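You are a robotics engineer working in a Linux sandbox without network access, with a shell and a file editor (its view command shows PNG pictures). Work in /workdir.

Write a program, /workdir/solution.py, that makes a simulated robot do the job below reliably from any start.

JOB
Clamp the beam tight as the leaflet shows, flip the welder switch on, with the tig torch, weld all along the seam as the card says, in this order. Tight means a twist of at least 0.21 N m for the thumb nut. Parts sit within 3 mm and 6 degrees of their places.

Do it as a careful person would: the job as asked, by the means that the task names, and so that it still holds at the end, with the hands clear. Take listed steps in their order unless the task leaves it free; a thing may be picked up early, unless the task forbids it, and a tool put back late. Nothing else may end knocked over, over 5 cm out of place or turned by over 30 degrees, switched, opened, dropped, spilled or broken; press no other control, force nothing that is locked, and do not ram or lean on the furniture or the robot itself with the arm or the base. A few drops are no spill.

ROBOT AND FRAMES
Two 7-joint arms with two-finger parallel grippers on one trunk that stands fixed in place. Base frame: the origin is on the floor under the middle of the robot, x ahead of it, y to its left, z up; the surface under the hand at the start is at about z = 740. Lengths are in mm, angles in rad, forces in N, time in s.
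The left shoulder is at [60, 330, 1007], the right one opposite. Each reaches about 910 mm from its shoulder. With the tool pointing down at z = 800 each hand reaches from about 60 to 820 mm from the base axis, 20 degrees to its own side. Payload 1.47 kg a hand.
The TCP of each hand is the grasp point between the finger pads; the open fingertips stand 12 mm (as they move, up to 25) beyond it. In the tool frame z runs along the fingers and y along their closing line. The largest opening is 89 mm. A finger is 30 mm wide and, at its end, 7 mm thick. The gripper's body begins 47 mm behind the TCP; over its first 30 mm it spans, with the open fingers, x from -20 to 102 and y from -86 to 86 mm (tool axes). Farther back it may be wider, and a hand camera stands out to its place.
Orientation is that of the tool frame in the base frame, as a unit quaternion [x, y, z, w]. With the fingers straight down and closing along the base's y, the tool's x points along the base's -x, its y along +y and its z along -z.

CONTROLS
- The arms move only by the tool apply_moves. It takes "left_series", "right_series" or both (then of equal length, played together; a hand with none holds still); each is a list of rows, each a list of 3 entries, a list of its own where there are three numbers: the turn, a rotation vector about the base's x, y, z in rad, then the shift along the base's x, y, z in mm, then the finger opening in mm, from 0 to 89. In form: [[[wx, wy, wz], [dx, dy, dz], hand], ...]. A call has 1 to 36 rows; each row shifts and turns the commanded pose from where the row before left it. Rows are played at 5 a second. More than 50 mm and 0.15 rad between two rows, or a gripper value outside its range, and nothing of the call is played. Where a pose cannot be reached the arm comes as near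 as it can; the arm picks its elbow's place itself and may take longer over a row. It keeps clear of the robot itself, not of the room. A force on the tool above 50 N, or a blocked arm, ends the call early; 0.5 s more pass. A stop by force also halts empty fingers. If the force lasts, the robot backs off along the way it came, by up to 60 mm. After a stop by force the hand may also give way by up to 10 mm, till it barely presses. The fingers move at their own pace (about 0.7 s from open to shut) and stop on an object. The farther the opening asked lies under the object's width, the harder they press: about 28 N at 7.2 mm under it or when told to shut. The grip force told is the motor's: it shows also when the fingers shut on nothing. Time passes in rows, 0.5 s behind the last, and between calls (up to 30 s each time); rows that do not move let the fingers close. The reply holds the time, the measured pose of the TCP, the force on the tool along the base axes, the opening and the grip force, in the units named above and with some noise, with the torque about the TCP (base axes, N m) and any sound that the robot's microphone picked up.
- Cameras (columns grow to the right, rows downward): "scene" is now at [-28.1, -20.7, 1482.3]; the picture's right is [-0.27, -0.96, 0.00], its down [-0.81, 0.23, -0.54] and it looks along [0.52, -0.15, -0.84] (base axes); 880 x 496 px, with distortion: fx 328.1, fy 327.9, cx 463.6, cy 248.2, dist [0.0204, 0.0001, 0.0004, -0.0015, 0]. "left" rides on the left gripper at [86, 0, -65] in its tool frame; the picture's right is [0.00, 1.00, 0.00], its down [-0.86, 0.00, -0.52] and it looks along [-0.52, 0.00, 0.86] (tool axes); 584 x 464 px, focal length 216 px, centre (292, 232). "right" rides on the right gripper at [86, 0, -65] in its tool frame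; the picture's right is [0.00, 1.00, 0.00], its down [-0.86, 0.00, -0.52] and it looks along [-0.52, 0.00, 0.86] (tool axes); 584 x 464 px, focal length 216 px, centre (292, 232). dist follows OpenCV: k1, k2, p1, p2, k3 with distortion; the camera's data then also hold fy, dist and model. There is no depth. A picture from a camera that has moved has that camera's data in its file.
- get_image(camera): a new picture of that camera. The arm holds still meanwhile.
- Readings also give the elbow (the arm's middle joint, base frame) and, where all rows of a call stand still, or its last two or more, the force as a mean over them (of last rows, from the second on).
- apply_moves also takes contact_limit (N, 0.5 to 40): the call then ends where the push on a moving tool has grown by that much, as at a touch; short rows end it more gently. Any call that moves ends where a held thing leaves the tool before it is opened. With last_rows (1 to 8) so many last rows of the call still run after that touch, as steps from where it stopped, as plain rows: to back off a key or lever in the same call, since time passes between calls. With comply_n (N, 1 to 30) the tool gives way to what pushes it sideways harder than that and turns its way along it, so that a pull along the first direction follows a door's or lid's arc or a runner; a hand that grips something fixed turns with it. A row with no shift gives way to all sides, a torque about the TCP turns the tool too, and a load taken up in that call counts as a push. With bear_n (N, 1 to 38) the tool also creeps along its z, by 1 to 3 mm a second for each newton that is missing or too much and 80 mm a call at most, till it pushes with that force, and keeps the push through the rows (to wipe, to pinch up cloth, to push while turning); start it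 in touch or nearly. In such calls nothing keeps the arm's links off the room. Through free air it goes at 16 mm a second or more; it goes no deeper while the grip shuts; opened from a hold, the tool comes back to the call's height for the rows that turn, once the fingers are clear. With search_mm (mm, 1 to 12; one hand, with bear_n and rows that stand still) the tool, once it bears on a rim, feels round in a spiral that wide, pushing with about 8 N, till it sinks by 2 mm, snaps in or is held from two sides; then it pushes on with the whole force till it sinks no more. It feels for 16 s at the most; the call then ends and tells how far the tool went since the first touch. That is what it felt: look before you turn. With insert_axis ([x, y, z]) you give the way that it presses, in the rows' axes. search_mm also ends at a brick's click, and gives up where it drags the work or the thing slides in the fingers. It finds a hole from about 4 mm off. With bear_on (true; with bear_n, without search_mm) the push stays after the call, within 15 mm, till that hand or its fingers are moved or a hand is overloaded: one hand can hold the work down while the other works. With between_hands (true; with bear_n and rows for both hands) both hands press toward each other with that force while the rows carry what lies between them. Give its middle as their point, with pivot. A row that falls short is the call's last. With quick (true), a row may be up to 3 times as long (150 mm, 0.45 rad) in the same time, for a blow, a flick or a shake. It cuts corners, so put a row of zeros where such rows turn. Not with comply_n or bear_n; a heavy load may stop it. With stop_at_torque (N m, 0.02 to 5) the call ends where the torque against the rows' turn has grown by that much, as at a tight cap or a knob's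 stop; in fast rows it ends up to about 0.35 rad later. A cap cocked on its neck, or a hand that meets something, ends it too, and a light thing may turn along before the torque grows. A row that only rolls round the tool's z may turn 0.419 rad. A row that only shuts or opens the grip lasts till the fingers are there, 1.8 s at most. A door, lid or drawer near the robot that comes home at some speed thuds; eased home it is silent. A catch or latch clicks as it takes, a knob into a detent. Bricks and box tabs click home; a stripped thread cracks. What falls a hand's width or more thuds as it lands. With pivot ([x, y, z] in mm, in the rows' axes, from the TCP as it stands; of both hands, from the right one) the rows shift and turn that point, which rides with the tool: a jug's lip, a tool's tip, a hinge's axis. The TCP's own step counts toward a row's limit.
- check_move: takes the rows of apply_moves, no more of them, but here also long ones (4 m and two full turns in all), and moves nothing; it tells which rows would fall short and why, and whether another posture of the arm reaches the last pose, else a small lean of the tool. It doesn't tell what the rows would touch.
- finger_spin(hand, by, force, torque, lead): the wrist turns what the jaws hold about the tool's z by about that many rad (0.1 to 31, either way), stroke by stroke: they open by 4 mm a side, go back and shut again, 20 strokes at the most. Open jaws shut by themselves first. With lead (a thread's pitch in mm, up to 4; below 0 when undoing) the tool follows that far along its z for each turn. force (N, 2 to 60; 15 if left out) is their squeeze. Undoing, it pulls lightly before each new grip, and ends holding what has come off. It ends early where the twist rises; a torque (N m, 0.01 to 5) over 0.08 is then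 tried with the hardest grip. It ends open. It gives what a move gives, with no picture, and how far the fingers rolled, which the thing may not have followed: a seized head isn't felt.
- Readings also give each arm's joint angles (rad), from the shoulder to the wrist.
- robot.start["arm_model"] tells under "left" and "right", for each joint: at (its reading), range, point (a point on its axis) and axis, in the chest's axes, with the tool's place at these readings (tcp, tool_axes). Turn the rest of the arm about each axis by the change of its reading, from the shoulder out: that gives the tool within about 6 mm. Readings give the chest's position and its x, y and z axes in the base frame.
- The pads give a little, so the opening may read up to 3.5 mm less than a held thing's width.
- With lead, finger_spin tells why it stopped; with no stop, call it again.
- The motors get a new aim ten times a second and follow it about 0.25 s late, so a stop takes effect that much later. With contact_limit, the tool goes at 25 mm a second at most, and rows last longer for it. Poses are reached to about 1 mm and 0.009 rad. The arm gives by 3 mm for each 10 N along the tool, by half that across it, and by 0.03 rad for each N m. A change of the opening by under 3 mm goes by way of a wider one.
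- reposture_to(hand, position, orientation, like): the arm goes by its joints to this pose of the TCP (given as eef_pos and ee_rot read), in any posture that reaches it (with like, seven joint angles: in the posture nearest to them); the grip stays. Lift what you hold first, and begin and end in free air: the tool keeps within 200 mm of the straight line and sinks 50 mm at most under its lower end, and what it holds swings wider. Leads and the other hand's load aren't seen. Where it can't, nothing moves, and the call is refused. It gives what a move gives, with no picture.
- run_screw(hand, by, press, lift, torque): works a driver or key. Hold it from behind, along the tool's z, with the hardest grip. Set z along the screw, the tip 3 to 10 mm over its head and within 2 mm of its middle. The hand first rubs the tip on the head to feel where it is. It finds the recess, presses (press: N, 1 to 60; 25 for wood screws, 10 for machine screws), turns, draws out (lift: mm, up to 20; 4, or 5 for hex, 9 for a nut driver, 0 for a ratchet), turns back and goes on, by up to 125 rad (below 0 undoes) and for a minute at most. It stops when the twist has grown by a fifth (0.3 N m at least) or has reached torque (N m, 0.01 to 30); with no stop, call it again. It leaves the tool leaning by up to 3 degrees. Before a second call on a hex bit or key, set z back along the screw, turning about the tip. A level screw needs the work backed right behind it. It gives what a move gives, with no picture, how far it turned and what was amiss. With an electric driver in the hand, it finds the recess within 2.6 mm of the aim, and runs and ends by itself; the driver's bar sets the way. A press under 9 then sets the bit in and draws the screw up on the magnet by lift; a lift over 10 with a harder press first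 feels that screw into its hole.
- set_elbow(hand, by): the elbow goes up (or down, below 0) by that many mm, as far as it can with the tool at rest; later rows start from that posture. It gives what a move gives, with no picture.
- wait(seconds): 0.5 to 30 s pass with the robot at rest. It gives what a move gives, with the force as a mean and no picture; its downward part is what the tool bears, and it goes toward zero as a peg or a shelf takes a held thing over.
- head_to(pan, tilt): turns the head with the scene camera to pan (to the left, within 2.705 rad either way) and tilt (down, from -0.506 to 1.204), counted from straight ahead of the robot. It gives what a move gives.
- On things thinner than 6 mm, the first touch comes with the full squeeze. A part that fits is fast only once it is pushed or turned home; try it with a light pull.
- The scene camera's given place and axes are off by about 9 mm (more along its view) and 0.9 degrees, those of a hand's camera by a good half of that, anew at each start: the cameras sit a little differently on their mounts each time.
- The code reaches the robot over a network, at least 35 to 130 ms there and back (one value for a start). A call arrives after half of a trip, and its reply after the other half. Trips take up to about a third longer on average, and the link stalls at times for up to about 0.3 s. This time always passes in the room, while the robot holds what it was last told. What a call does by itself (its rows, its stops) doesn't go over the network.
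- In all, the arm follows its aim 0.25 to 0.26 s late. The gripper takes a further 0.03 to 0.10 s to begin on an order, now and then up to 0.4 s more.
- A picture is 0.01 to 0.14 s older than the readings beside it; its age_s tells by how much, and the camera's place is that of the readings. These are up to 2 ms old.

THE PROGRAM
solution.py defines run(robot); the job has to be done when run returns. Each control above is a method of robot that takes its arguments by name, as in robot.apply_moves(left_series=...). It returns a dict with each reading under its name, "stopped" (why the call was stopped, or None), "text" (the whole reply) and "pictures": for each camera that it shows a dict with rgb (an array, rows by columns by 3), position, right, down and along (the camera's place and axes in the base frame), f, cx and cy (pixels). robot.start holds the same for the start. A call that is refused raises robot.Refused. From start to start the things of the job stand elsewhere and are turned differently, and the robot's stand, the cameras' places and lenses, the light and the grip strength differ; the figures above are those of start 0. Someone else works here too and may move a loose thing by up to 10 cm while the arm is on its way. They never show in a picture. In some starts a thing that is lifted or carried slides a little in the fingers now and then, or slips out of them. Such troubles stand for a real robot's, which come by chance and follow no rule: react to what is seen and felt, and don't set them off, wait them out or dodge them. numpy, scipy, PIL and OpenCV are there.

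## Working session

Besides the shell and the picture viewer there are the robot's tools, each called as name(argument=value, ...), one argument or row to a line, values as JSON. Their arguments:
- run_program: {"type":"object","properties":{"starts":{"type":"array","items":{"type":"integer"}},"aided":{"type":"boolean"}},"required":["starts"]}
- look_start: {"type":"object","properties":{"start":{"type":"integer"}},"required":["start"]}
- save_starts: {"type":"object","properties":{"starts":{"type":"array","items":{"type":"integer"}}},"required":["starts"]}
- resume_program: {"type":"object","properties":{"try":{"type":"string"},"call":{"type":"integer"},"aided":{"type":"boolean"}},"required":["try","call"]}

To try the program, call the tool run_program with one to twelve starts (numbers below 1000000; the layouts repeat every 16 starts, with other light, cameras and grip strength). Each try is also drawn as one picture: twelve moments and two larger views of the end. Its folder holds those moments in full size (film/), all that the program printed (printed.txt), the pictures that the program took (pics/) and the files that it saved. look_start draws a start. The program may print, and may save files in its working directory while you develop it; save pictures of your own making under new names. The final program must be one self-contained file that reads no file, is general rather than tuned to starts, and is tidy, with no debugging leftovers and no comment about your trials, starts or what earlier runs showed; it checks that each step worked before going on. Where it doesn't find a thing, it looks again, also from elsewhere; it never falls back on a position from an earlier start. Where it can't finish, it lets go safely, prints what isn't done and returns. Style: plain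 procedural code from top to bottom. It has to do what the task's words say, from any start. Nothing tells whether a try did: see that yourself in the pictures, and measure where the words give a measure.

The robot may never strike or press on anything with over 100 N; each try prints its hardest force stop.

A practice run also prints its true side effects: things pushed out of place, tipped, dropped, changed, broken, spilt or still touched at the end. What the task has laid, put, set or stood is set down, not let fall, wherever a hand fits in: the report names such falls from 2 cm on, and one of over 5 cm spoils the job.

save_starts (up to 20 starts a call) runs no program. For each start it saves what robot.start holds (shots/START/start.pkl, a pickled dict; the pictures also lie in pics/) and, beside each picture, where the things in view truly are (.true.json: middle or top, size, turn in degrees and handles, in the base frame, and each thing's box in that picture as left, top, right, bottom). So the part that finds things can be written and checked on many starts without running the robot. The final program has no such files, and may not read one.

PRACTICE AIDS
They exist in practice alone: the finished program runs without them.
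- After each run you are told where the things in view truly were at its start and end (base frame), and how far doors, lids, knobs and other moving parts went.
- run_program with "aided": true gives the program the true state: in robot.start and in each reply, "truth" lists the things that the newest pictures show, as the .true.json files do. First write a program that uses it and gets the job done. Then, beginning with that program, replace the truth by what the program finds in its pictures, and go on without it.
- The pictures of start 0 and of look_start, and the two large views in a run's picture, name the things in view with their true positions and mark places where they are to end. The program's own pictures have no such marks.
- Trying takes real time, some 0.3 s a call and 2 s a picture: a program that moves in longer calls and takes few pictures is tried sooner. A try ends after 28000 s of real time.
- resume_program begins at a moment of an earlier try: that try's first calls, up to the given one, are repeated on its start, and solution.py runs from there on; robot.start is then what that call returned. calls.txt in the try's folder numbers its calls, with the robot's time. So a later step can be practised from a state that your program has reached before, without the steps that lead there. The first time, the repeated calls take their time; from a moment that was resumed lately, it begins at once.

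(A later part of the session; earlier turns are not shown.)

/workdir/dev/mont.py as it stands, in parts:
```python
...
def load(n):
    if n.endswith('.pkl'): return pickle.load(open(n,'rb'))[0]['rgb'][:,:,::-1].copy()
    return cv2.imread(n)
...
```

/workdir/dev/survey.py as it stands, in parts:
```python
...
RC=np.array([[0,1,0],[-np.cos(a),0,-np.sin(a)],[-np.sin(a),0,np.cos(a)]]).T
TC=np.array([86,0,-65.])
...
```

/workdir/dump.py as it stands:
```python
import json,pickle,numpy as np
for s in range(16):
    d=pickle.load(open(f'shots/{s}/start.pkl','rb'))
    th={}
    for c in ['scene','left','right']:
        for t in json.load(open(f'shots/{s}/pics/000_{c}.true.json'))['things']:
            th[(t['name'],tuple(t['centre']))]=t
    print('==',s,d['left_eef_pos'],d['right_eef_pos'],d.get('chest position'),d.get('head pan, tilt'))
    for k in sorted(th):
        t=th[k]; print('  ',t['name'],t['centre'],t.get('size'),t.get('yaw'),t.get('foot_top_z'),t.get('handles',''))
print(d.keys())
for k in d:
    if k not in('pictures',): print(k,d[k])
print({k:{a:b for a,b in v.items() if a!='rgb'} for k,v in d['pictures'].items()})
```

View /workdir/v/a.png

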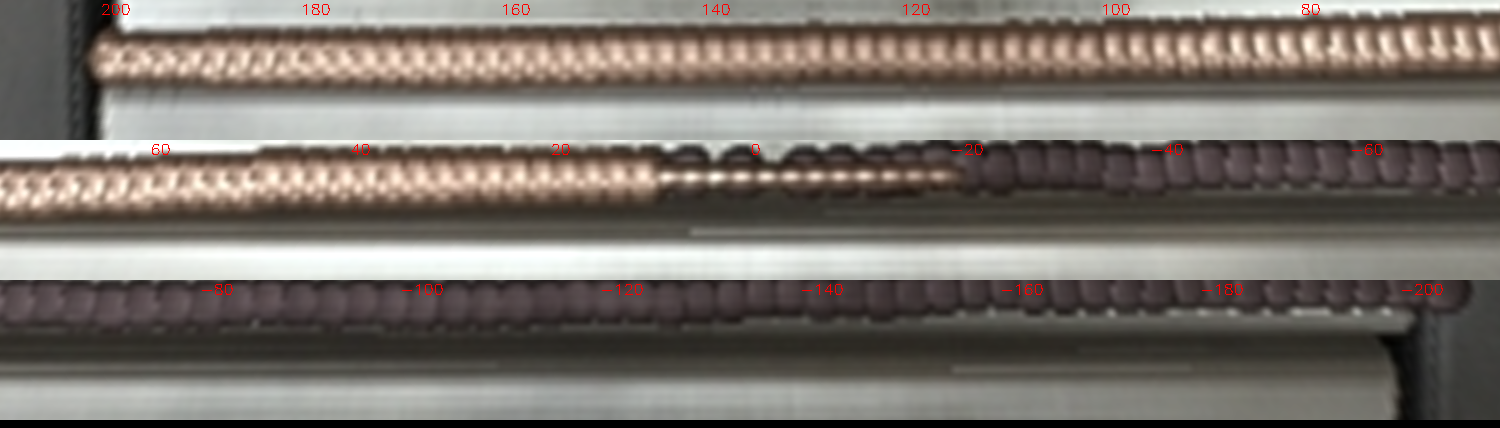

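View /workdir/runs/010_start6/film.png

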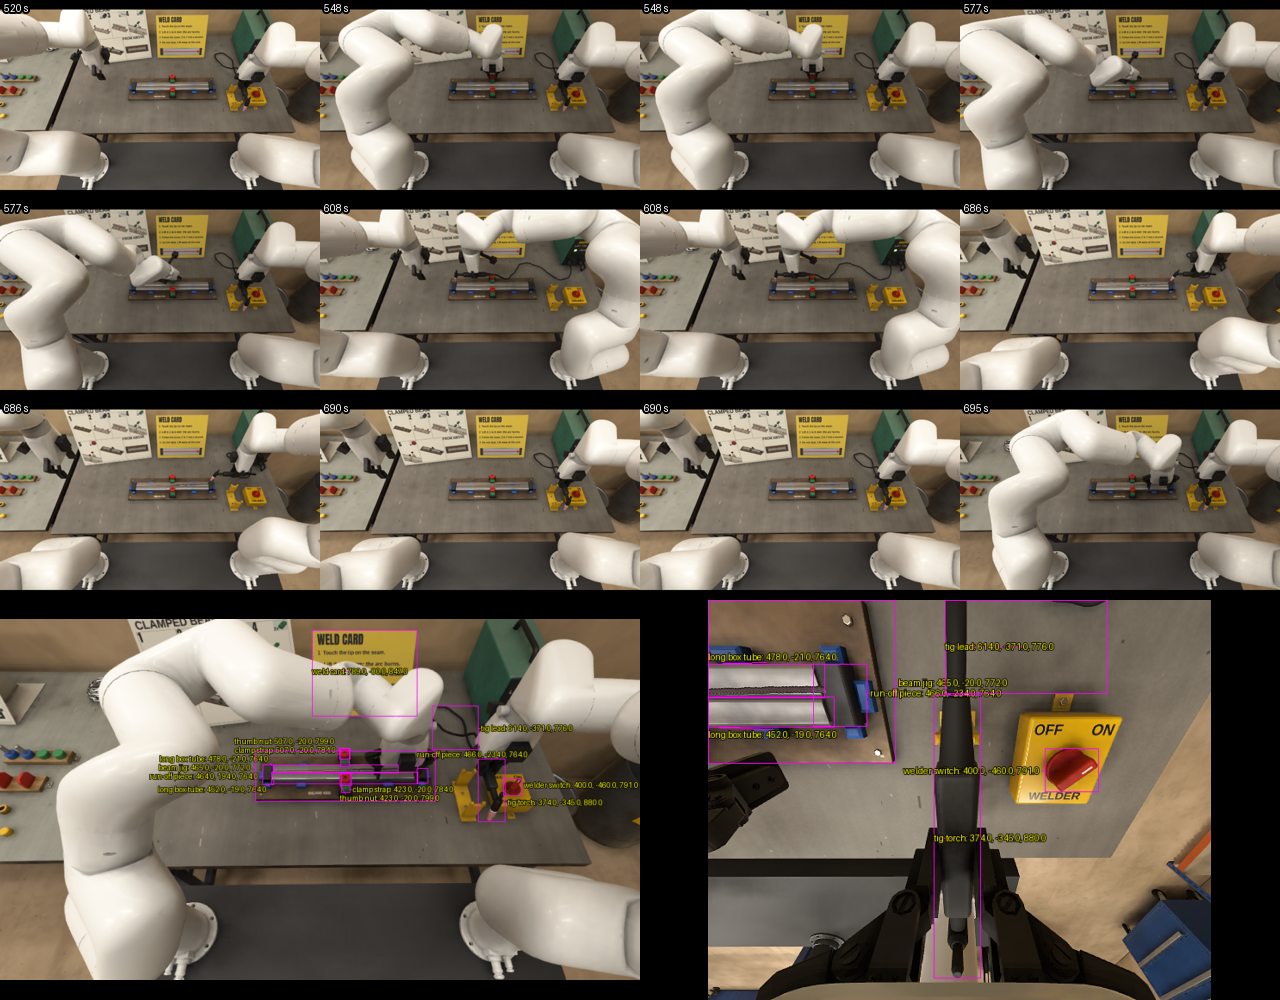

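```bash
cd /workdir && cat dev/survey.py | cut -c1-220; cat dev/mont.py | cut -c1-200; python3 dump.py 2>/dev/null | cut -c1-330 | head -40
```

```text
import pickle,glob,numpy as np,cv2
from scipy.spatial.transform import Rotation as Rot
from scipy.optimize import least_squares
from scipy.ndimage import map_coordinates
def Rv(w): return cv2.Rodrigues(np.asarray(w,float))[0]
a=np.arctan2(.517,.856)
RC=np.array([[0,1,0],[-np.cos(a),0,-np.sin(a)],[-np.sin(a),0,np.cos(a)]]).T
TC=np.array([86,0,-65.])
def load(n):
    p,r,t=pickle.load(open(n,'rb')); h='right' if n.split('/')[-1][0]=='R' else 'left'
    return dict(name=n.split('/')[-1][:-4],h=h,rgb=p['rgb'],c=np.array(p['position']),Rc=np.array([p['right'],p['down'],p['along']]).T,f=p['f'],p=np.array(r[h+'_eef_pos']),R=Rot.from_quat(r[h+'_ee_rot']).as_matrix())
def cam(v,m): return v['c']+v['Rc']@m[:3], v['Rc']@Rv(m[3:6]), v['f']*(1+(m[6] if len(m)>6 else 0))
def proj(v,m,X):
    c,R,f=cam(v,m); Y=(np.asarray(X,float)-c)@R
    return Y[...,:2]/np.maximum(Y[...,2:],1)*f+[291.5,231.5]
def locs(g):
    z0,z1,z2,ch,x1,y1,a1,b1,x2,y2,a2,b2,y3,a3,b3=g; out=[]
    L=[(sx*x1,sy*y1,a1,b1) for sx in(-1,1) for sy in(-1,1)]+[(sx*x2,sy*y2,a2,b2) for sx in(-1,1) for sy in(-1,1)]+[(0,sy*y3,a3,b3) for sy in(-1,1)]
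    for x,y,a,b in L:
        out.append([[x+sx*(a-c),y+sy*(b-c),z] for z,c in((z0,0),(z1,0),(z2,ch)) for sx in(-1,1) for sy in(-1,1)])
    return np.array(out)
def blue(rgb):
    f=rgb.astype(np.float32); return (f[...,2]-f[...,0])/(f.sum(2)+20)
def measure(v,m,W):
    B=blue(v['rgb']); f=v['rgb'].astype(np.float32); obs=[]
    for k,V in enumerate(W):
        uv=proj(v,m,V)
        if uv.min()<6 or uv[:,0].max()>577 or uv[:,1].max()>430: continue
        hi=cv2.convexHull(uv.astype(np.float32),returnPoints=False)[:,0]; cen=uv.mean(0)
        for i,j in zip(hi,np.roll(hi,-1)):
            d=uv[j]-uv[i]; L=np.linalg.norm(d)
            if L<3: continue
            n=np.array([d[1],-d[0]])/L
            if n@(uv[i]-cen)<0: n=-n
            for t in (np.arange(int(L/3))+.5)/int(L/3):
                p=uv[i]+t*d; s=np.arange(-3,3.01,.25); P=p+s[:,None]*n
                b=map_coordinates(B,P.T[::-1],order=1)
                col=np.array([map_coordinates(f[...,c],P.T[::-1],order=1) for c in range(3)]).T
                if b[0]<.15 or b[-1]>.05 or col[-1].sum()<130: continue
                w=np.linalg.norm(np.diff(col,axis=0)*[.55,.77,.33],axis=1); w=np.convolve(w,np.ones(5),'same')**4
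                e=(w@(s[1:]-.125))/w.sum()
                obs.append((k,i,j,*(p+e*n)))
    return np.array(obs)
if __name__=='__main__':
    vs=[load(n) for n in sorted(glob.glob('runs/003_start6/[LR]??.pkl'))]
    for v in vs[:3]+vs[10:13]+vs[-3:]: print(v['name'],np.round(v['R'].T@(v['c']-v['p']),2),np.round(Rot.from_matrix(RC.T@v['R'].T@v['Rc']).as_rotvec(),4))
    g=np.array([10,18,22,3,32,120,6,15,32,212.5,6,8,232,13,6.]); J=np.array([465,-20,740.])
    M={h:np.zeros(7) for h in('left','right')}
    # centroid pass
    for h in M:
        O=[]
        for v in vs:
            if v['h']!=h: continue
            n,l,st,ce=cv2.connectedComponentsWithStats((blue(v['rgb'])>.15).astype(np.uint8))
            ce=ce[1:][st[1:,4]>30]
            for k,V in enumerate(locs(g)+J):
                u=proj(v,M[h],V).mean(0)
                if len(ce):
                    d=np.linalg.norm(ce-u,axis=1)
                    if d.min()<16: O.append((v,V.mean(0),ce[d.argmin()]))
        r=least_squares(lambda m:np.concatenate([proj(v,m,X)-u for v,X,u in O]),np.zeros(6),loss='soft_l1'); M[h][:6]=r.x; print(h,r.x,np.median(abs(r.fun)))
    x=np.r_[M['left'],M['right'],0,0,0,g,0]
    def world(x): return locs(x[17:32])@Rv([0,0,x[16]]).T+J+[x[14],x[15],0]
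    for it in range(4):
        W=world(x); OB=[(v,measure(v,x[:7] if v['h']=='left' else x[7:14],W)) for v in vs]; OB=[(v,o) for v,o in OB if len(o)]
        def res(x,split=False):
            W=world(x); out=[]
            for v,o in OB:
                uv=proj(v,x[:7] if v['h']=='left' else x[7:14],W); k,i,j=o[:,:3].astype(int).T
                d=uv[k,j]-uv[k,i]; n=np.c_[d[:,1],-d[:,0]]/np.linalg.norm(d,axis=1)[:,None]
                out.append(((o[:,3:]-uv[k,i])*n).sum(1)-x[32])
            return out if split else np.concatenate(out)
        r=least_squares(res,x,loss='soft_l1',f_scale=.3,x_scale='jac'); x=r.x
        np.set_printoptions(precision=4,suppress=True); print(np.std(r.fun),len(r.fun),x)
    print([(v['name'],round(float(np.std(e)),2)) for (v,o),e in zip(OB,res(x,True))])
    np.save('dev/cal6.npy',x)
import sys,pickle,numpy as np,cv2
def load(n):
    if n.endswith('.pkl'): return pickle.load(open(n,'rb'))[0]['rgb'][:,:,::-1].copy()
    return cv2.imread(n)
def mont(ims,out,cols=3,labels=None):
    h=max(i.shape[0] for i in ims); w=max(i.shape[1] for i in ims)
    rows=(len(ims)+cols-1)//cols
    M=np.zeros((rows*h,cols*w,3),np.uint8)
    for k,i in enumerate(ims):
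        y,x=(k//cols)*h,(k%cols)*w
        M[y:y+i.shape[0],x:x+i.shape[1]]=i
        if labels: cv2.putText(M,labels[k],(x+4,y+16),0,.55,(0,255,255),2)
    cv2.imwrite(out,M)
if __name__=='__main__':
    a=sys.argv[1:]; cols=3; crop=None; z=1
    while a[0].startswith('-'):
        if a[0]=='-c': cols=int(a[1])
        if a[0]=='-r': crop=list(map(int,a[1].split(',')))
        if a[0]=='-z': z=float(a[1])
        a=a[2:]
    ims=[load(n) for n in a]
    if crop: ims=[i[crop[1]:crop[3],crop[0]:crop[2]] for i in ims]
    if z!=1: ims=[cv2.resize(i,None,fx=z,fy=z,interpolation=cv2.INTER_CUBIC if z>1 else cv2.INTER_AREA) for i in ims]
    mont(ims,'/workdir/v/a.png',min(cols,len(ims)),[n.split('/')[-1][:-4] for n in a])
== 0 [391.0, -18.0, 1137.9] [350.2, -515.0, 1111.6] [0.0, -0.1, 1007.0] [-0.274, 0.997]
   beam jig [515.0, -220.0, 772.0] [490.0, 144.0, 65.0] -90.0 [740.0, 805.0] 
   clamp strap [355.0, 271.0, 747.0] [24.0, 50.0, 14.0] 71.0 [740.0, 754.0] 
   clamp strap [584.0, 103.0, 747.0] [24.0, 50.0, 14.0] -168.0 [740.0, 754.0] 
   long box tube [343.0, -246.0, 752.0] [400.0, 25.0, 25.0] -88.0 [740.0, 765.0] 
   long box tube [416.0, -294.0, 752.0] [400.0, 25.0, 25.0] 89.0 [740.0, 765.0] 
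   run-off piece [309.0, 51.0, 752.0] [50.0, 25.0, 25.0] -35.0 [740.0, 765.0] 
   run-off piece [616.0, 285.0, 752.0] [50.0, 25.0, 25.0] -124.0 [740.0, 765.0] 
   thumb nut [346.0, 121.0, 748.0] [29.0, 29.0, 17.0] 21.0 [740.0, 757.0] 
   thumb nut [496.0, 119.0, 748.0] [29.0, 29.0, 17.0] 22.0 [740.0, 757.0] 
   tig torch [424.0, -545.0, 804.0] [194.0, 20.0, 90.0] 0.0 [759.0, 849.0] [[437.0, -545.0, 816.0]]
   welder switch [450.0, -660.0, 791.0] None None None [[450.0, -660.0, 798.0]]
== 1 [408.9, 493.2, 1070.9] [391.1, 17.3, 1104.0] [0.1, -0.1, 1007.1] [0.337, 1.002]
   beam jig [465.0, 230.0, 772.0] [490.0, 144.0, 65.0] -90.0 [740.0, 805.0] 
   clamp strap [344.0, 576.0, 747.0] [24.0, 50.0, 14.0] -122.0 [740.0, 754.0] 
   clamp strap [582.0, 717.0, 747.0] [24.0, 50.0, 14.0] -119.0 [740.0, 754.0] 
   long box tube [273.0, 175.0, 752.0] [400.0, 25.0, 25.0] -91.0 [740.0, 765.0] 
   long box tube [331.0, 206.0, 752.0] [400.0, 25.0, 25.0] -87.0 [740.0, 765.0] 
   run-off piece [307.0, 691.0, 752.0] [50.0, 25.0, 25.0] 109.0 [740.0, 765.0] 
   run-off piece [352.0, 465.0, 752.0] [50.0, 25.0, 25.0] -64.0 [740.0, 765.0] 
   thumb nut [457.0, 540.0, 748.0] [29.0, 29.0, 17.0] -122.0 [740.0, 757.0] 
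   thumb nut [617.0, 469.0, 748.0] [29.0, 29.0, 17.0] 167.0 [740.0, 757.0] 
   tig lead [625.0, -126.0, 755.0] None None None 
   tig torch [374.0, -95.0, 804.0] [194.0, 20.0, 90.0] 0.0 [759.0, 849.0] [[387.0, -95.0, 816.0]]
   welder switch [400.0, -210.0, 791.0] None None None [[400.0, -210.0, 798.0]]
== 2 [463.0, -5.4, 1085.8] [461.9, -402.2, 1090.7] [-0.0, 0.0, 1006.8] [-0.195, 0.988]
   beam jig [515.0, -70.0, 772.0] [490.0, 144.0, 65.0] -90.0 [740.0, 805.0] 
   clamp strap [346.0, 251.0, 747.0] [24.0, 50.0, 14.0] 42.0 [740.0, 754.0] 
   clamp strap [475.0, 232.0, 747.0] [24.0, 50.0, 14.0] 132.0 [740.0, 754.0] 
   long box tube [318.0, -35.0, 752.0] [400.0, 25.0, 25.0] -89.0 [740.0, 765.0] 
   long box tube [389.0, -62.0, 752.0] [400.0, 25.0, 25.0] -86.0 [740.0, 765.0] 
   run-off piece [469.0, 365.0, 752.0] [50.0, 25.0, 25.0] -96.0 [740.0, 765.0] 
   run-off piece [562.0, 270.0, 752.0] [50.0, 25.0, 25.0] 153.0 [740.0, 765.0] 
   thumb nut [626.0, 237.0, 748.0] [29.0, 29.0, 17.0] -151.0 [740.0, 757.0] 
   thumb nut [709.0, -73.0, 748.0] [29.0, 29.0, 17.0] -123.0 [740.0, 757.0] 
   tig lead [674.0, -426.0, 755.0] None None None 
   tig torch [424.0, -395.0, 804.0] [194.0, 20.0, 90.0] 0.0 [759.0, 849.0] [[437.0, -395.0, 816.0]]
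   welder switch [450.0, -510.0, 791.0] None None None [[450.0, -510.0, 798.0]]
== 3 [342.6, 190.1, 1142.8] [356.7, -161.5, 1106.5] [0.0, -0.0, 1007.1] [0.148, 0.89]
   beam jig [665.0, 130.0, 772.0] [490.0, 144.0, 65.0] -90.0 [740.0, 805.0] 
```

```bash
cd /workdir && python3 dev/mont.py -c 3 runs/003_start6/L0{0,2,4,6,8}.pkl runs/003_start6/L1{0,3,6,9}.pkl
```

```text
(no output)
```

View /workdir/v/a.png

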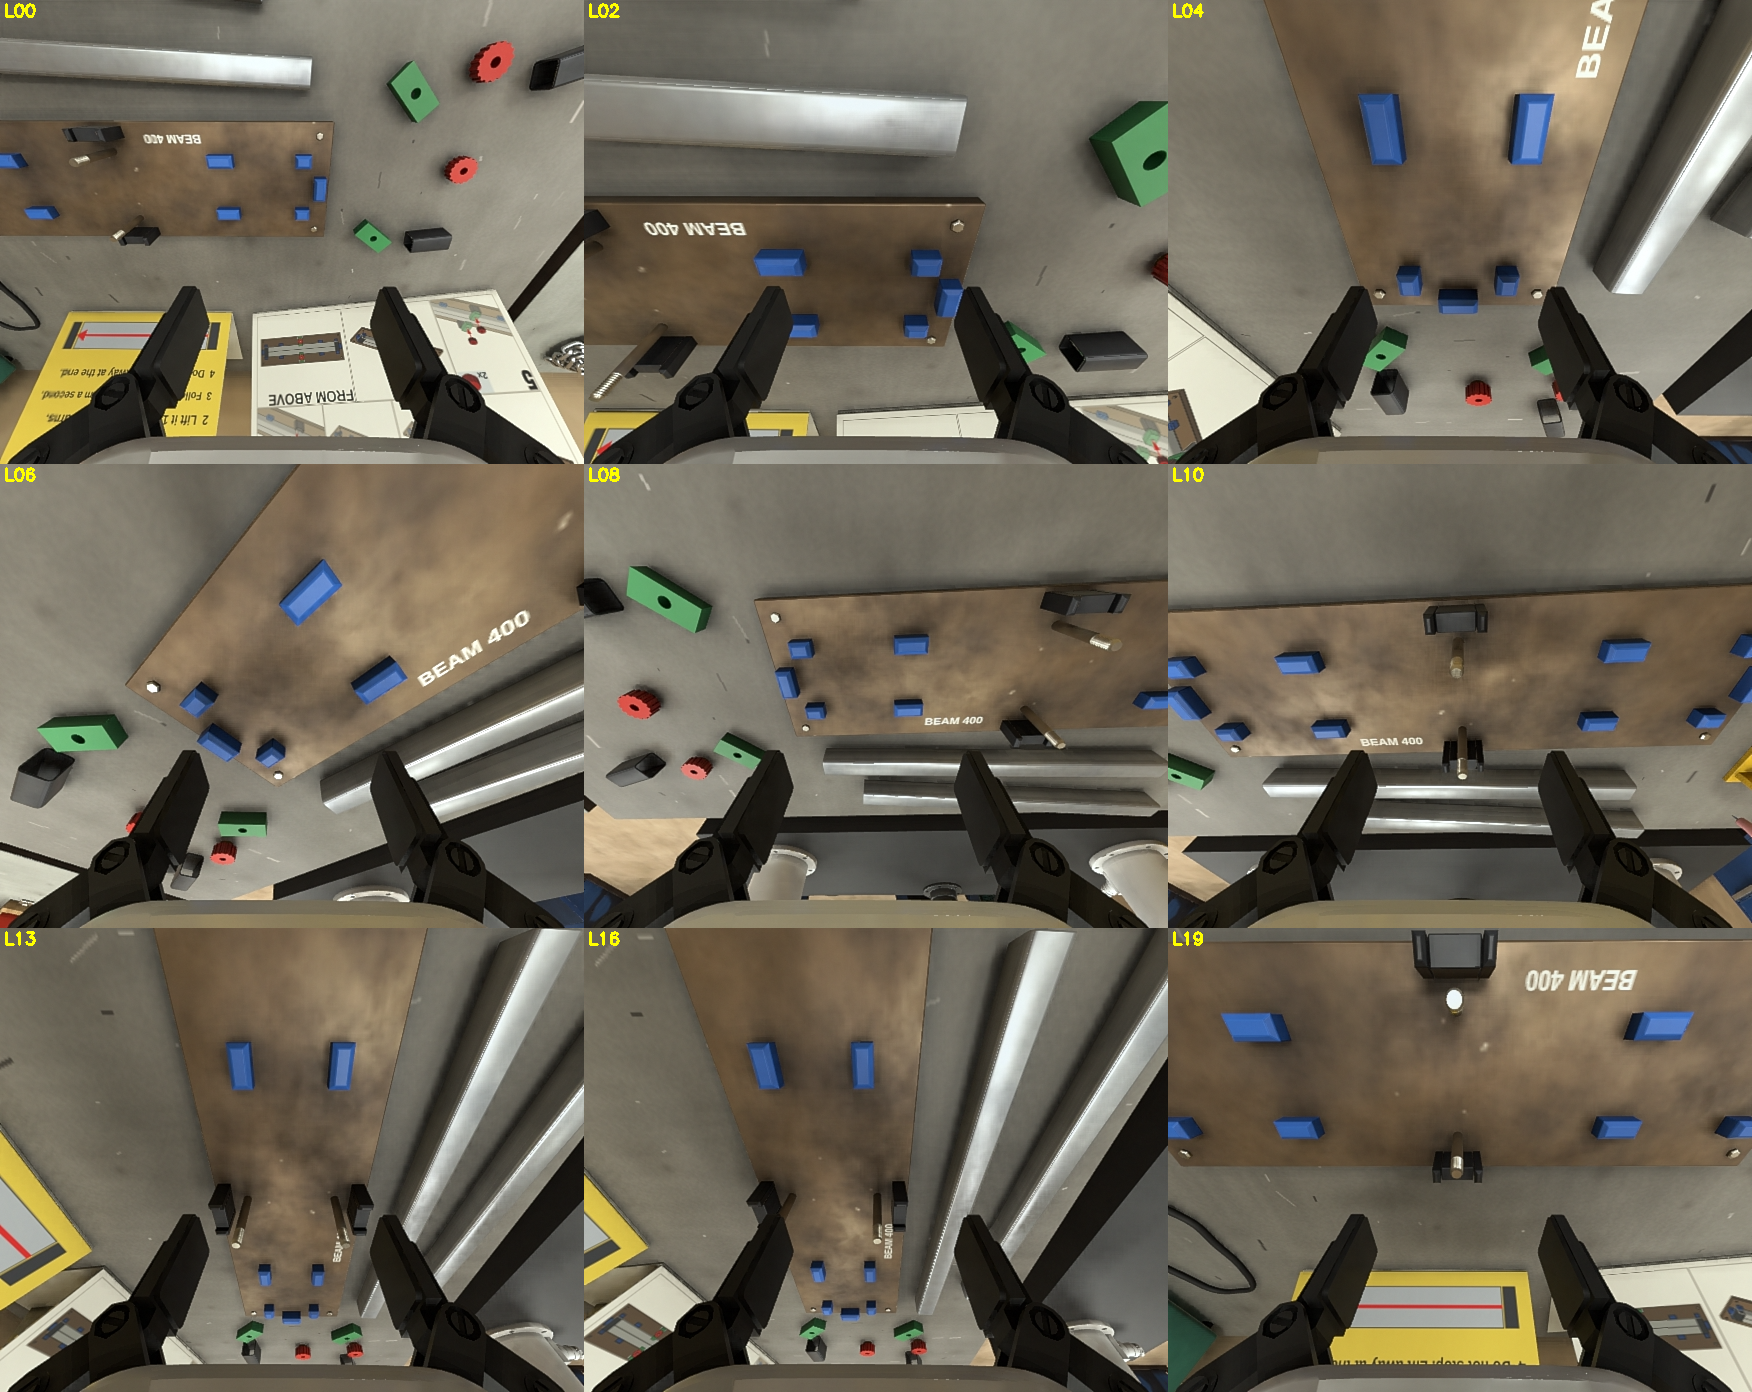

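```bash
cd /workdir && python3 dev/mont.py -c 4 -z .8 runs/004_start6/L{ro0,tu0,st0,nu0}_{hover,held,over,done}.pkl; cp v/a.png v/b.png; python3 dev/mont.py -c 2 shots/{0,3,11,12}/pics/000_scene.png; python3 - <<'E'
import json,glob,pickle
for s in range(16):
    T={}
    for f in glob.glob(f'/workdir/shots/{s}/pics/*.true.json'):
        d=json.load(open(f)); d=d if isinstance(d,list) else d.get('things',d)
        for t in d:
            c=t.get('centre') or t.get('middle'); T[(t['name'],tuple(c))]=t
    J=[k[1] for k in T if k[0]=='beam jig'][0]
    ab={'clamp strap':'s','long box tube':'T','run-off piece':'r','thumb nut':'n'}
    print(s,int(J[0]),int(J[1]),' '.join(f"{ab[k[0]]}({int(k[1][0]-J[0])},{int(k[1][1]-J[1])},{int(t['yaw'])})" for k,t in sorted(T.items()) if k[0] in ab))
E
```

```text
0 515 -220 s(-160,491,71) s(69,323,-168) T(-172,-26,-88) T(-99,-74,89) r(-206,271,-35) r(101,505,-124) n(-169,341,21) n(-19,339,22)
1 465 230 s(-121,346,-122) s(117,487,-119) T(-192,-55,-91) T(-134,-24,-87) r(-158,461,109) r(-113,235,-64) n(-8,310,-122) n(152,239,167)
2 515 -70 s(-169,321,42) s(-40,302,132) T(-197,35,-89) T(-126,8,-86) r(-46,435,-96) r(47,340,153) n(111,307,-151) n(194,-3,-123)
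3 665 130 s(-189,436,-144) s(-56,319,-126) T(-220,-72,89) T(-132,-57,-83) r(-126,183,162) r(7,392,73) n(-195,249,7) n(-101,405,113)
4 465 130 s(-131,491,-11) s(167,84,-180) T(-209,-49,-99) T(-121,26,-88) r(-174,325,-88) r(90,396,-40) n(-102,412,24) n(-58,322,-134)
5 465 30 s(-158,337,-109) s(-67,324,11) T(-191,1,-98) T(-105,0,92) r(21,313,155) r(117,322,175) n(85,391,40) n(99,487,64)
6 465 -20 s(-97,321,137) s(73,314,-39) T(-194,-24,-96) T(-121,18,-93) r(-120,462,108) r(76,389,-83) n(-121,385,-80) n(-22,397,73)
7 515 -220 s(-126,392,159) s(168,243,-113) T(-182,-29,-94) T(-117,8,-87) r(-82,480,88) r(-63,366,120) n(36,459,-147) n(104,278,-95)
8 515 -120 s(-145,485,166) s(-37,309,23) T(-159,55,-97) T(-89,-83,89) r(-99,422,-18) r(95,326,-104) n(-209,352,-94) n(-139,331,-150)
9 565 30 s(-102,294,-125) s(-34,308,141) T(-190,-40,-84) T(-110,-13,-89) r(-155,230,-163) r(-113,475,-167) n(16,395,-123) n(36,315,-1)
10 465 30 s(-51,330,134) s(109,236,159) T(-191,-51,-84) T(-113,26,-87) r(-206,370,-140) r(-18,422,-168) n(78,424,54) n(182,72,-61)
11 565 130 s(-199,275,90) s(-92,349,76) T(-128,14,-93) T(137,-9,90) r(-190,48,78) r(-169,384,120) n(-98,445,-46) n(25,306,118)
12 765 30 s(-185,203,-136) s(-67,295,-79) T(-177,-42,88) T(-117,-3,-89) r(-202,350,138) r(113,167,-51) n(-148,452,53) n(5,287,113)
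13 515 -120 s(-135,492,68) s(133,98,12) T(-198,-67,-89) T(-125,-44,-90) r(-147,293,177) r(74,373,-67) n(-29,492,-53) n(86,444,131)
14 515 30 s(-127,351,94) s(-4,386,105) T(-208,56,-89) T(-126,1,-86) r(-183,412,-2) r(-145,240,7) n(-46,319,-33) n(126,339,-132)
15 515 -120 s(120,479,59) s(125,65,-138) T(-219,31,-92) T(-139,36,-92) r(-203,341,124) r(64,383,-125) n(-178,419,-87) n(-80,372,88)
```

View /workdir/v/b.png

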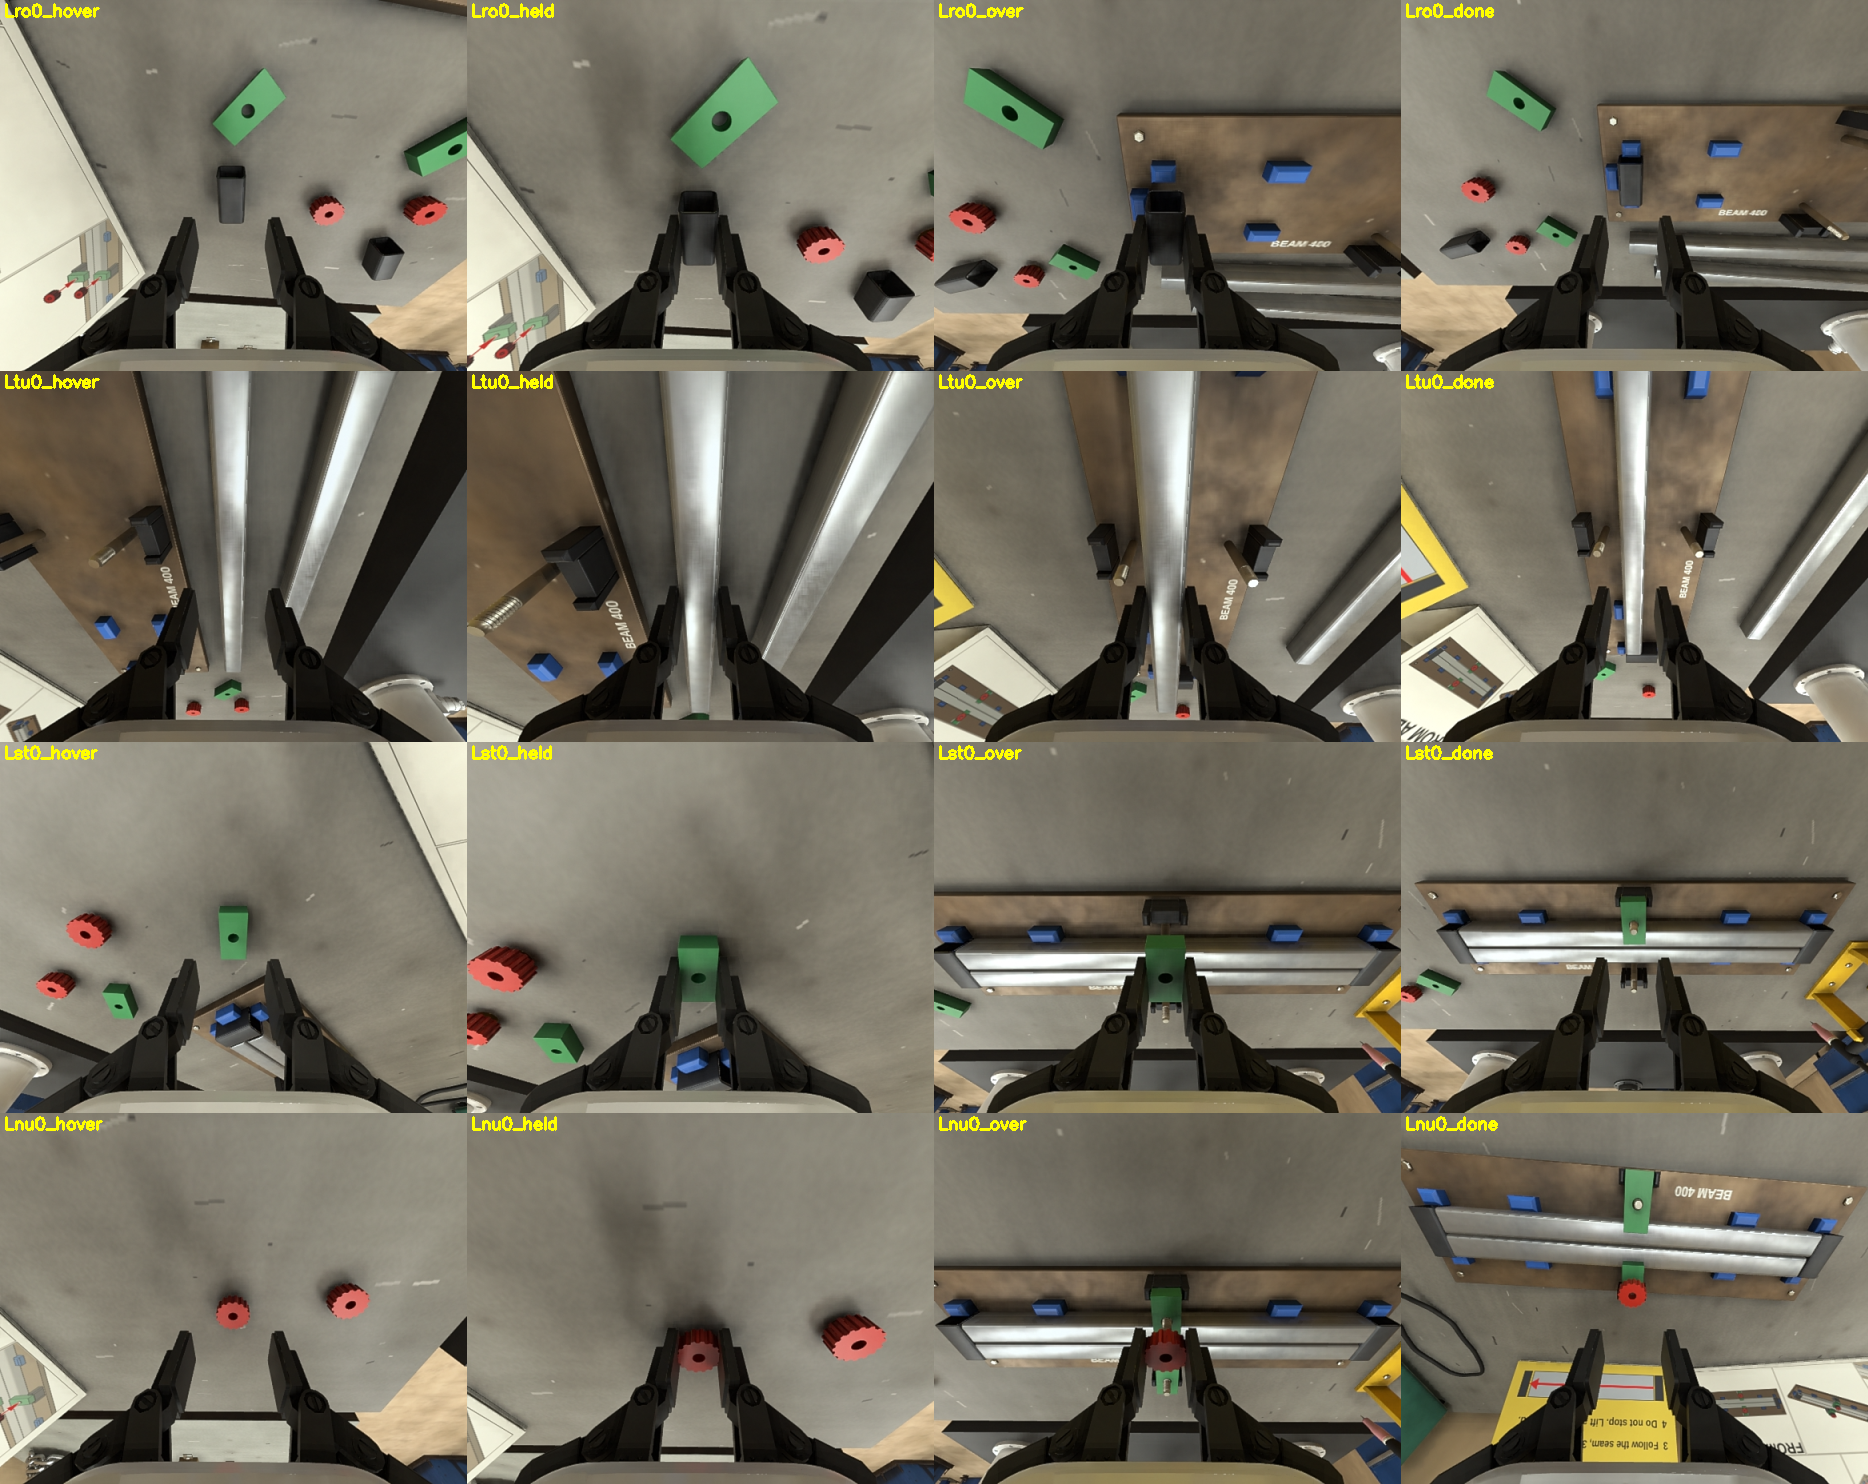

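View /workdir/v/a.png

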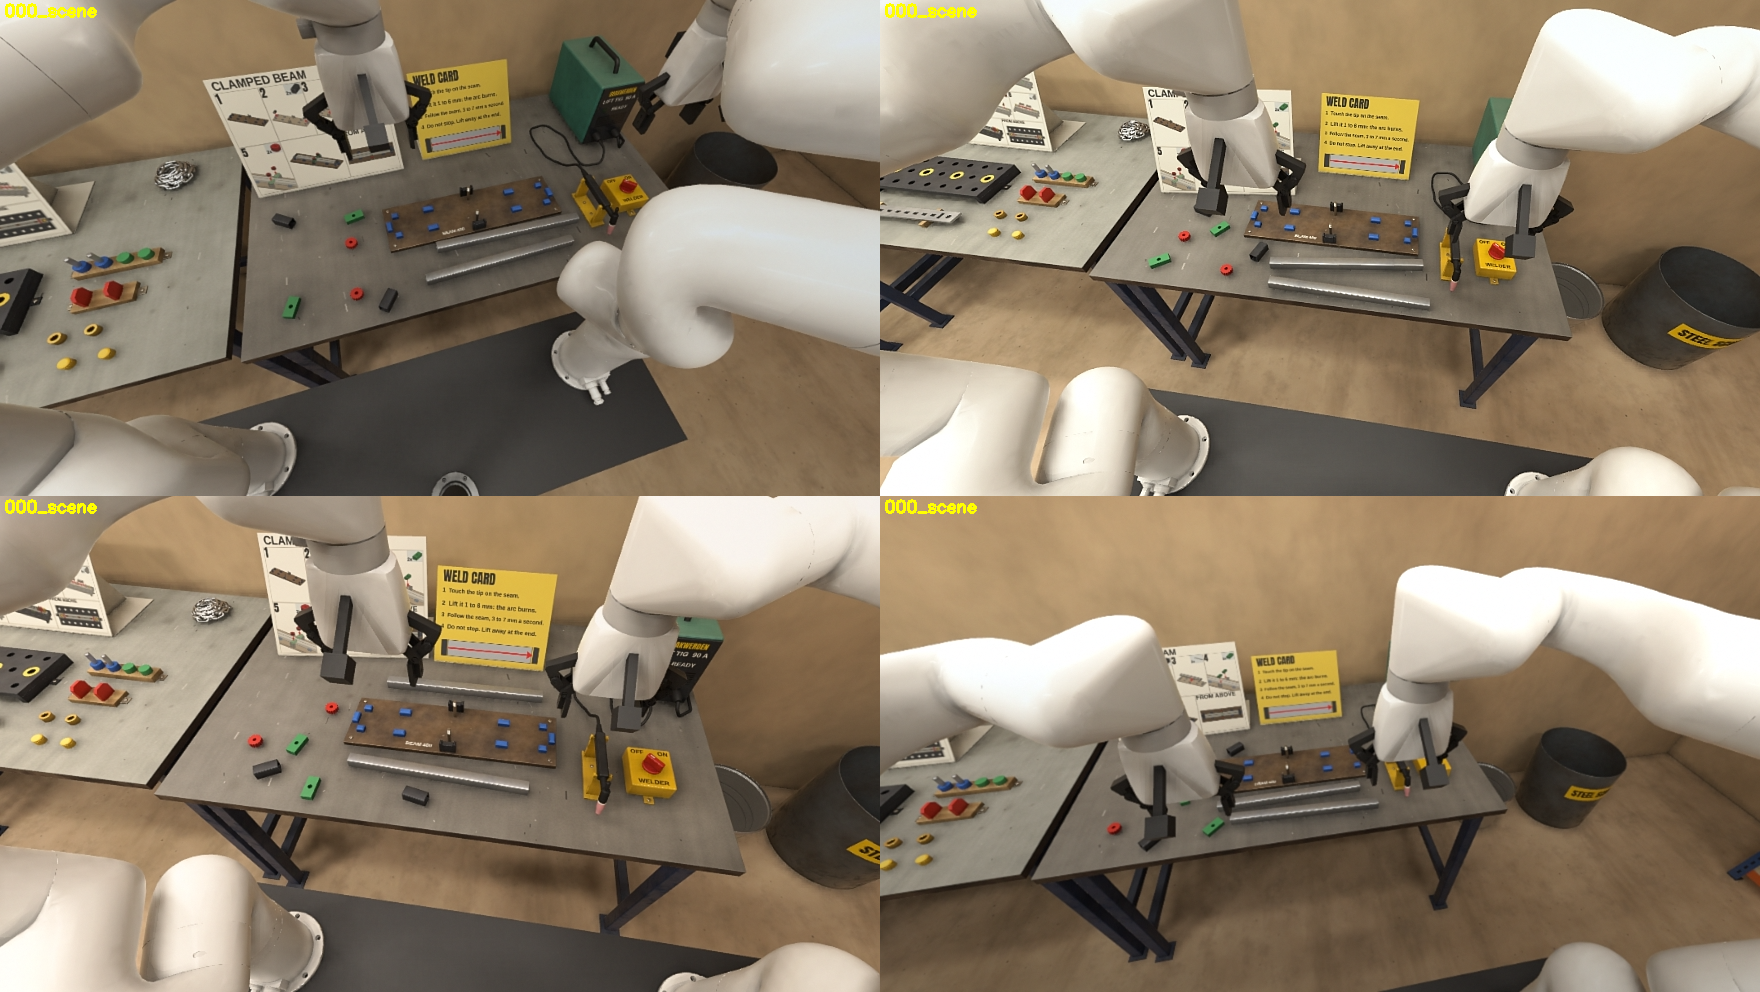

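```bash
cd /workdir && python3 - <<'E'
import sys,glob,pickle; sys.path.insert(0,'dev')
from survey import *
np.set_printoptions(precision=2,suppress=True,linewidth=200)
vs=[load(n) for n in sorted(glob.glob('runs/003_start6/[LR]??.pkl'))]
for h in('left','right'):
    V=[v for v in vs if v['h']==h]
    Rt=[v['Rc']@RC.T for v in V]
    d=np.array([v['c']-R@TC-v['p'] for v,R in zip(V,Rt)]); dt=np.array([R.T@x for R,x in zip(Rt,d)])
    w=np.array([Rot.from_matrix(R@v['R'].T).as_rotvec() for v,R in zip(V,Rt)])*1000; wt=np.array([R.T@x for R,x in zip(Rt,w)])
    print(h,'base',d.mean(0),d.std(0),'tool',dt.mean(0),dt.std(0)); print('  rot base',w.mean(0),w.std(0),'tool',wt.mean(0),wt.std(0))
    A=np.concatenate([np.c_[np.eye(3),R] for R in Rt]); 
    for y in (d,w):
        x=np.linalg.lstsq(np.r_[A,.05*np.eye(6)],np.r_[y.ravel(),np.zeros(6)],rcond=None)[0]; print('  both',x,(A@x-y.ravel()).std())
print(np.load('dev/cal6.npy'))
for s in (0,1,2,3,16):
    st=pickle.load(open(f'shots/{s}/start.pkl','rb'))
    for h in('left','right'):
        p=st['pictures'][h]; Rc=np.array([p['right'],p['down'],p['along']]).T; R=Rc@RC.T
        print(s,h,np.array(p['position'])-R@TC-st[h+'_eef_pos'],1000*Rot.from_matrix(R@Rot.from_quat(st[h+'_ee_rot']).as_matrix().T).as_rotvec(),st[h+'_ee_rot'],p['along'],p['position'])
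print(st.keys()); print({k:v for k,v in st['pictures']['scene'].items() if k!='rgb'}); print(st['arm_model']['left'])
E
grep -h -o 'commanded[^]]*' runs/*/printed.txt | cut -c1-200 | sed 's/[0-9.-]\+/N/g' | sort | uniq -c | sort -rn | head; head -c 1500 runs/010_start6/calls.txt | tail -c 600; ls runs/010_start6/pics | head -5
```

```text
left base [ 0.39 -0.29 -0.15] [0.26 0.19 0.19] tool [ 0.28 -0.24  0.13] [0.38 0.24 0.19]
  rot base [ 0.75 -1.72 -0.47] [0.8  0.46 0.7 ] tool [ 0.56 -0.9   0.41] [1.15 1.43 0.67]
  both [ 0.45 -0.15 -0.15  0.3  -0.   -0.01] 0.15292590841711648
  both [ 0.61 -1.73 -0.1  -0.11 -0.26  0.38] 0.6543893693014354
right base [-0.36  0.59 -0.83] [0.28 0.23 0.31] tool [ 0.63 -0.14  0.74] [0.37 0.41 0.35]
  rot base [ 1.34 -1.75 -0.48] [1.07 1.28 1.28] tool [-1.56  0.81  0.57] [1.4  1.57 1.29]
  both [-0.31  0.44 -1.08  0.2  -0.01 -0.28] 0.25463236858139904
  both [ 0.87 -1.69 -2.92 -0.62  0.55 -2.44] 1.1446599426930621
[  1.6   -5.45  -3.45  -0.01  -0.    -0.    -0.     2.22  -0.41   1.44   0.    -0.01  -0.    -0.     0.47   0.26  -0.    11.87  22.29  25.01   2.17  32.58 119.97   7.1   14.13  32.57 212.8    7.11
   9.08 232.95  14.13   7.04  -0.56]
0 left [ 0.31 -0.06 -0.19] [ 2.   -0.14 -1.  ] [0.0, 1.0, 0.0, 0.0] [ 0.52  0.   -0.86] [ 305.3  -18.1 1202.7]
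0 right [-0.89  0.02 -0.87] [ 2.11 -0.27 -0.22] [0.0, 1.0, 0.0, 0.0] [ 0.52  0.   -0.86] [ 263.3 -515.1 1175.7]
1 left [ 0.37 -0.08 -0.24] [-0.42  0.45  0.57] [0.0, 1.0, 0.0, 0.0] [ 0.52 -0.   -0.86] [ 323.3  493.1 1135.7]
1 right [-0.8   0.33 -1.  ] [-0.33 -0.   -1.4 ] [-0.001, 1.0, 0.0, 0.0] [ 0.52 -0.   -0.86] [ 304.3   17.6 1168. ]
2 left [-0.01 -0.17 -0.07] [-0.41 -1.44  0.69] [0.0, 1.0, 0.0, 0.0] [ 0.52  0.   -0.86] [ 376.9   -5.6 1150.6]
2 right [-0.12  0.3  -0.49] [-0.69 -1.3   0.51] [0.0, 1.0, 0.0, 0.0] [ 0.52 -0.   -0.86] [ 375.7 -401.9 1155.1]
3 left [-1.24  0.06 -0.13] [-1.59 -0.81 -0.49] [0.0, 1.0, 0.0, 0.0] [ 0.52 -0.   -0.86] [ 255.3  190.3 1207.6]
3 right [ 0.33 -0.51 -1.13] [-0.94  0.03 -0.68] [0.0, 1.0, 0.0, 0.001] [ 0.52 -0.   -0.85] [ 270.9 -161.9 1170.2]
16 left [-0.62  0.15 -0.46] [2.12 1.89 1.3 ] [0.0, 1.0, 0.0, 0.0] [ 0.52  0.   -0.86] [ 232.9  -25.2 1216.2]
16 right [-0.1  -0.27 -0.91] [1.96 1.34 1.34] [0.0, 1.0, 0.0, 0.0] [ 0.52  0.   -0.86] [ 331.8 -509.2 1127.4]
dict_keys(['stopped', 'text', 'time', 'left_eef_pos', 'left_ee_rot', 'left_wrist_force', 'left_wrist_torque', 'left_grip_width', 'left_grip_force', 'left_joint angles', 'left_elbow', 'right_eef_pos', 'right_ee_rot', 'right_wrist_force', 'right_wrist_torque', 'right_grip_width', 'right_grip_force', 'right_joint angles', 'right_elbow', 'chest position', 'chest axes', 'head pan, tilt', 'pictures', 'arm_model'])
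{'position': array([ -28.3,  -22.2, 1482.4]), 'right': array([-0.29, -0.96,  0.  ]), 'down': array([-0.8 ,  0.24, -0.55]), 'along': array([ 0.52, -0.16, -0.84]), 'f': 424.7, 'cx': 463.6, 'cy': 248.2, 'fy': 424.4, 'dist': array([ 0.02,  0.  ,  0.  , -0.  ,  0.  ]), 'model': 'radial', 'age_s': 0.113}
{'at': [0.76463, -0.09198, 0.16284, 1.61129, 0.01501, 1.62124, -2.21378], 'range': [[-3.05433, 3.05433], [-2.02458, 2.05949], [-3.05433, 3.05433], [-0.05236, 3.15905], [-3.05433, 3.05433], [-1.65806, 3.10669], [-3.05433, 3.05433]], 'point': [[60.0, 330.0, 0.0], [60.0, 330.0, 0.0], [40.6, 348.6, 291.8], [71.9, 306.8, 296.5], [273.8, 35.5, 391.1], [273.8, 35.5, 391.1], [319.4, -25.3, 294.1]], 'axis': [[0.0, 0.0, -1.0], [0.6922, 0.7217, 0.0], [0.0663, -0.0636, -0.9958], [0.7996, 0.6004, 0.0149], [-0.5991, 0.7991, -0.0503], [0.8001, 0.5998, 0.0], [0.0001, 0.0, 1.0]], 'slides': [False, False, False, False, False, False, False], 'tcp': [319.4, -25.3, 144.3], 'tool_axes': [[-1.0, -0.0004, 0.0001], [-0.0004, 1.0, 0.0], [-0.0001, 0.0, -1.0]]}
      5 commanded pose now lies on the row's line, as far along as the tool got ["stopped in row N (left hand): the force on the tool changed by as much as was asked; the commanded pose now lies on the row's 
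      5 commanded pose now lies on the row's line, as far along as the tool got ["stopped in row N (left hand): the force on the tool changed by as much as was asked; the commanded pose now lies on the row's
      2 commanded pose is now the measured one
 s apply_moves
46 52.8 s apply_moves
47 53.6 s apply_moves
48 54.4 s apply_moves
49 55.2 s apply_moves
50 55.3 s get_image
51 57.8 s apply_moves
52 58.8 s wait
53 59.6 s apply_moves
54 60.7 s wait
55 62.8 s apply_moves
56 63.9 s wait
57 64.9 s apply_moves
58 65.8 s apply_moves
59 66.0 s get_image
60 69.0 s reposture_to
61 70.1 s apply_moves
62 70.2 s get_image
63 71.6 s apply_moves
64 72.4 s apply_moves
65 73.2 s apply_moves
66 74.0 s apply_moves
67 74.8 s apply_moves
68 75.8 s wait
69 77.0 s apply_moves
70 77.1 s get_image
71 78.8 s apply_moves
72 79.9 s wait
73 81.7 s apply_moves
74 82.5 s a336_left.json
336_left.png
362_left.json
362_left.png
400_scene.json
```

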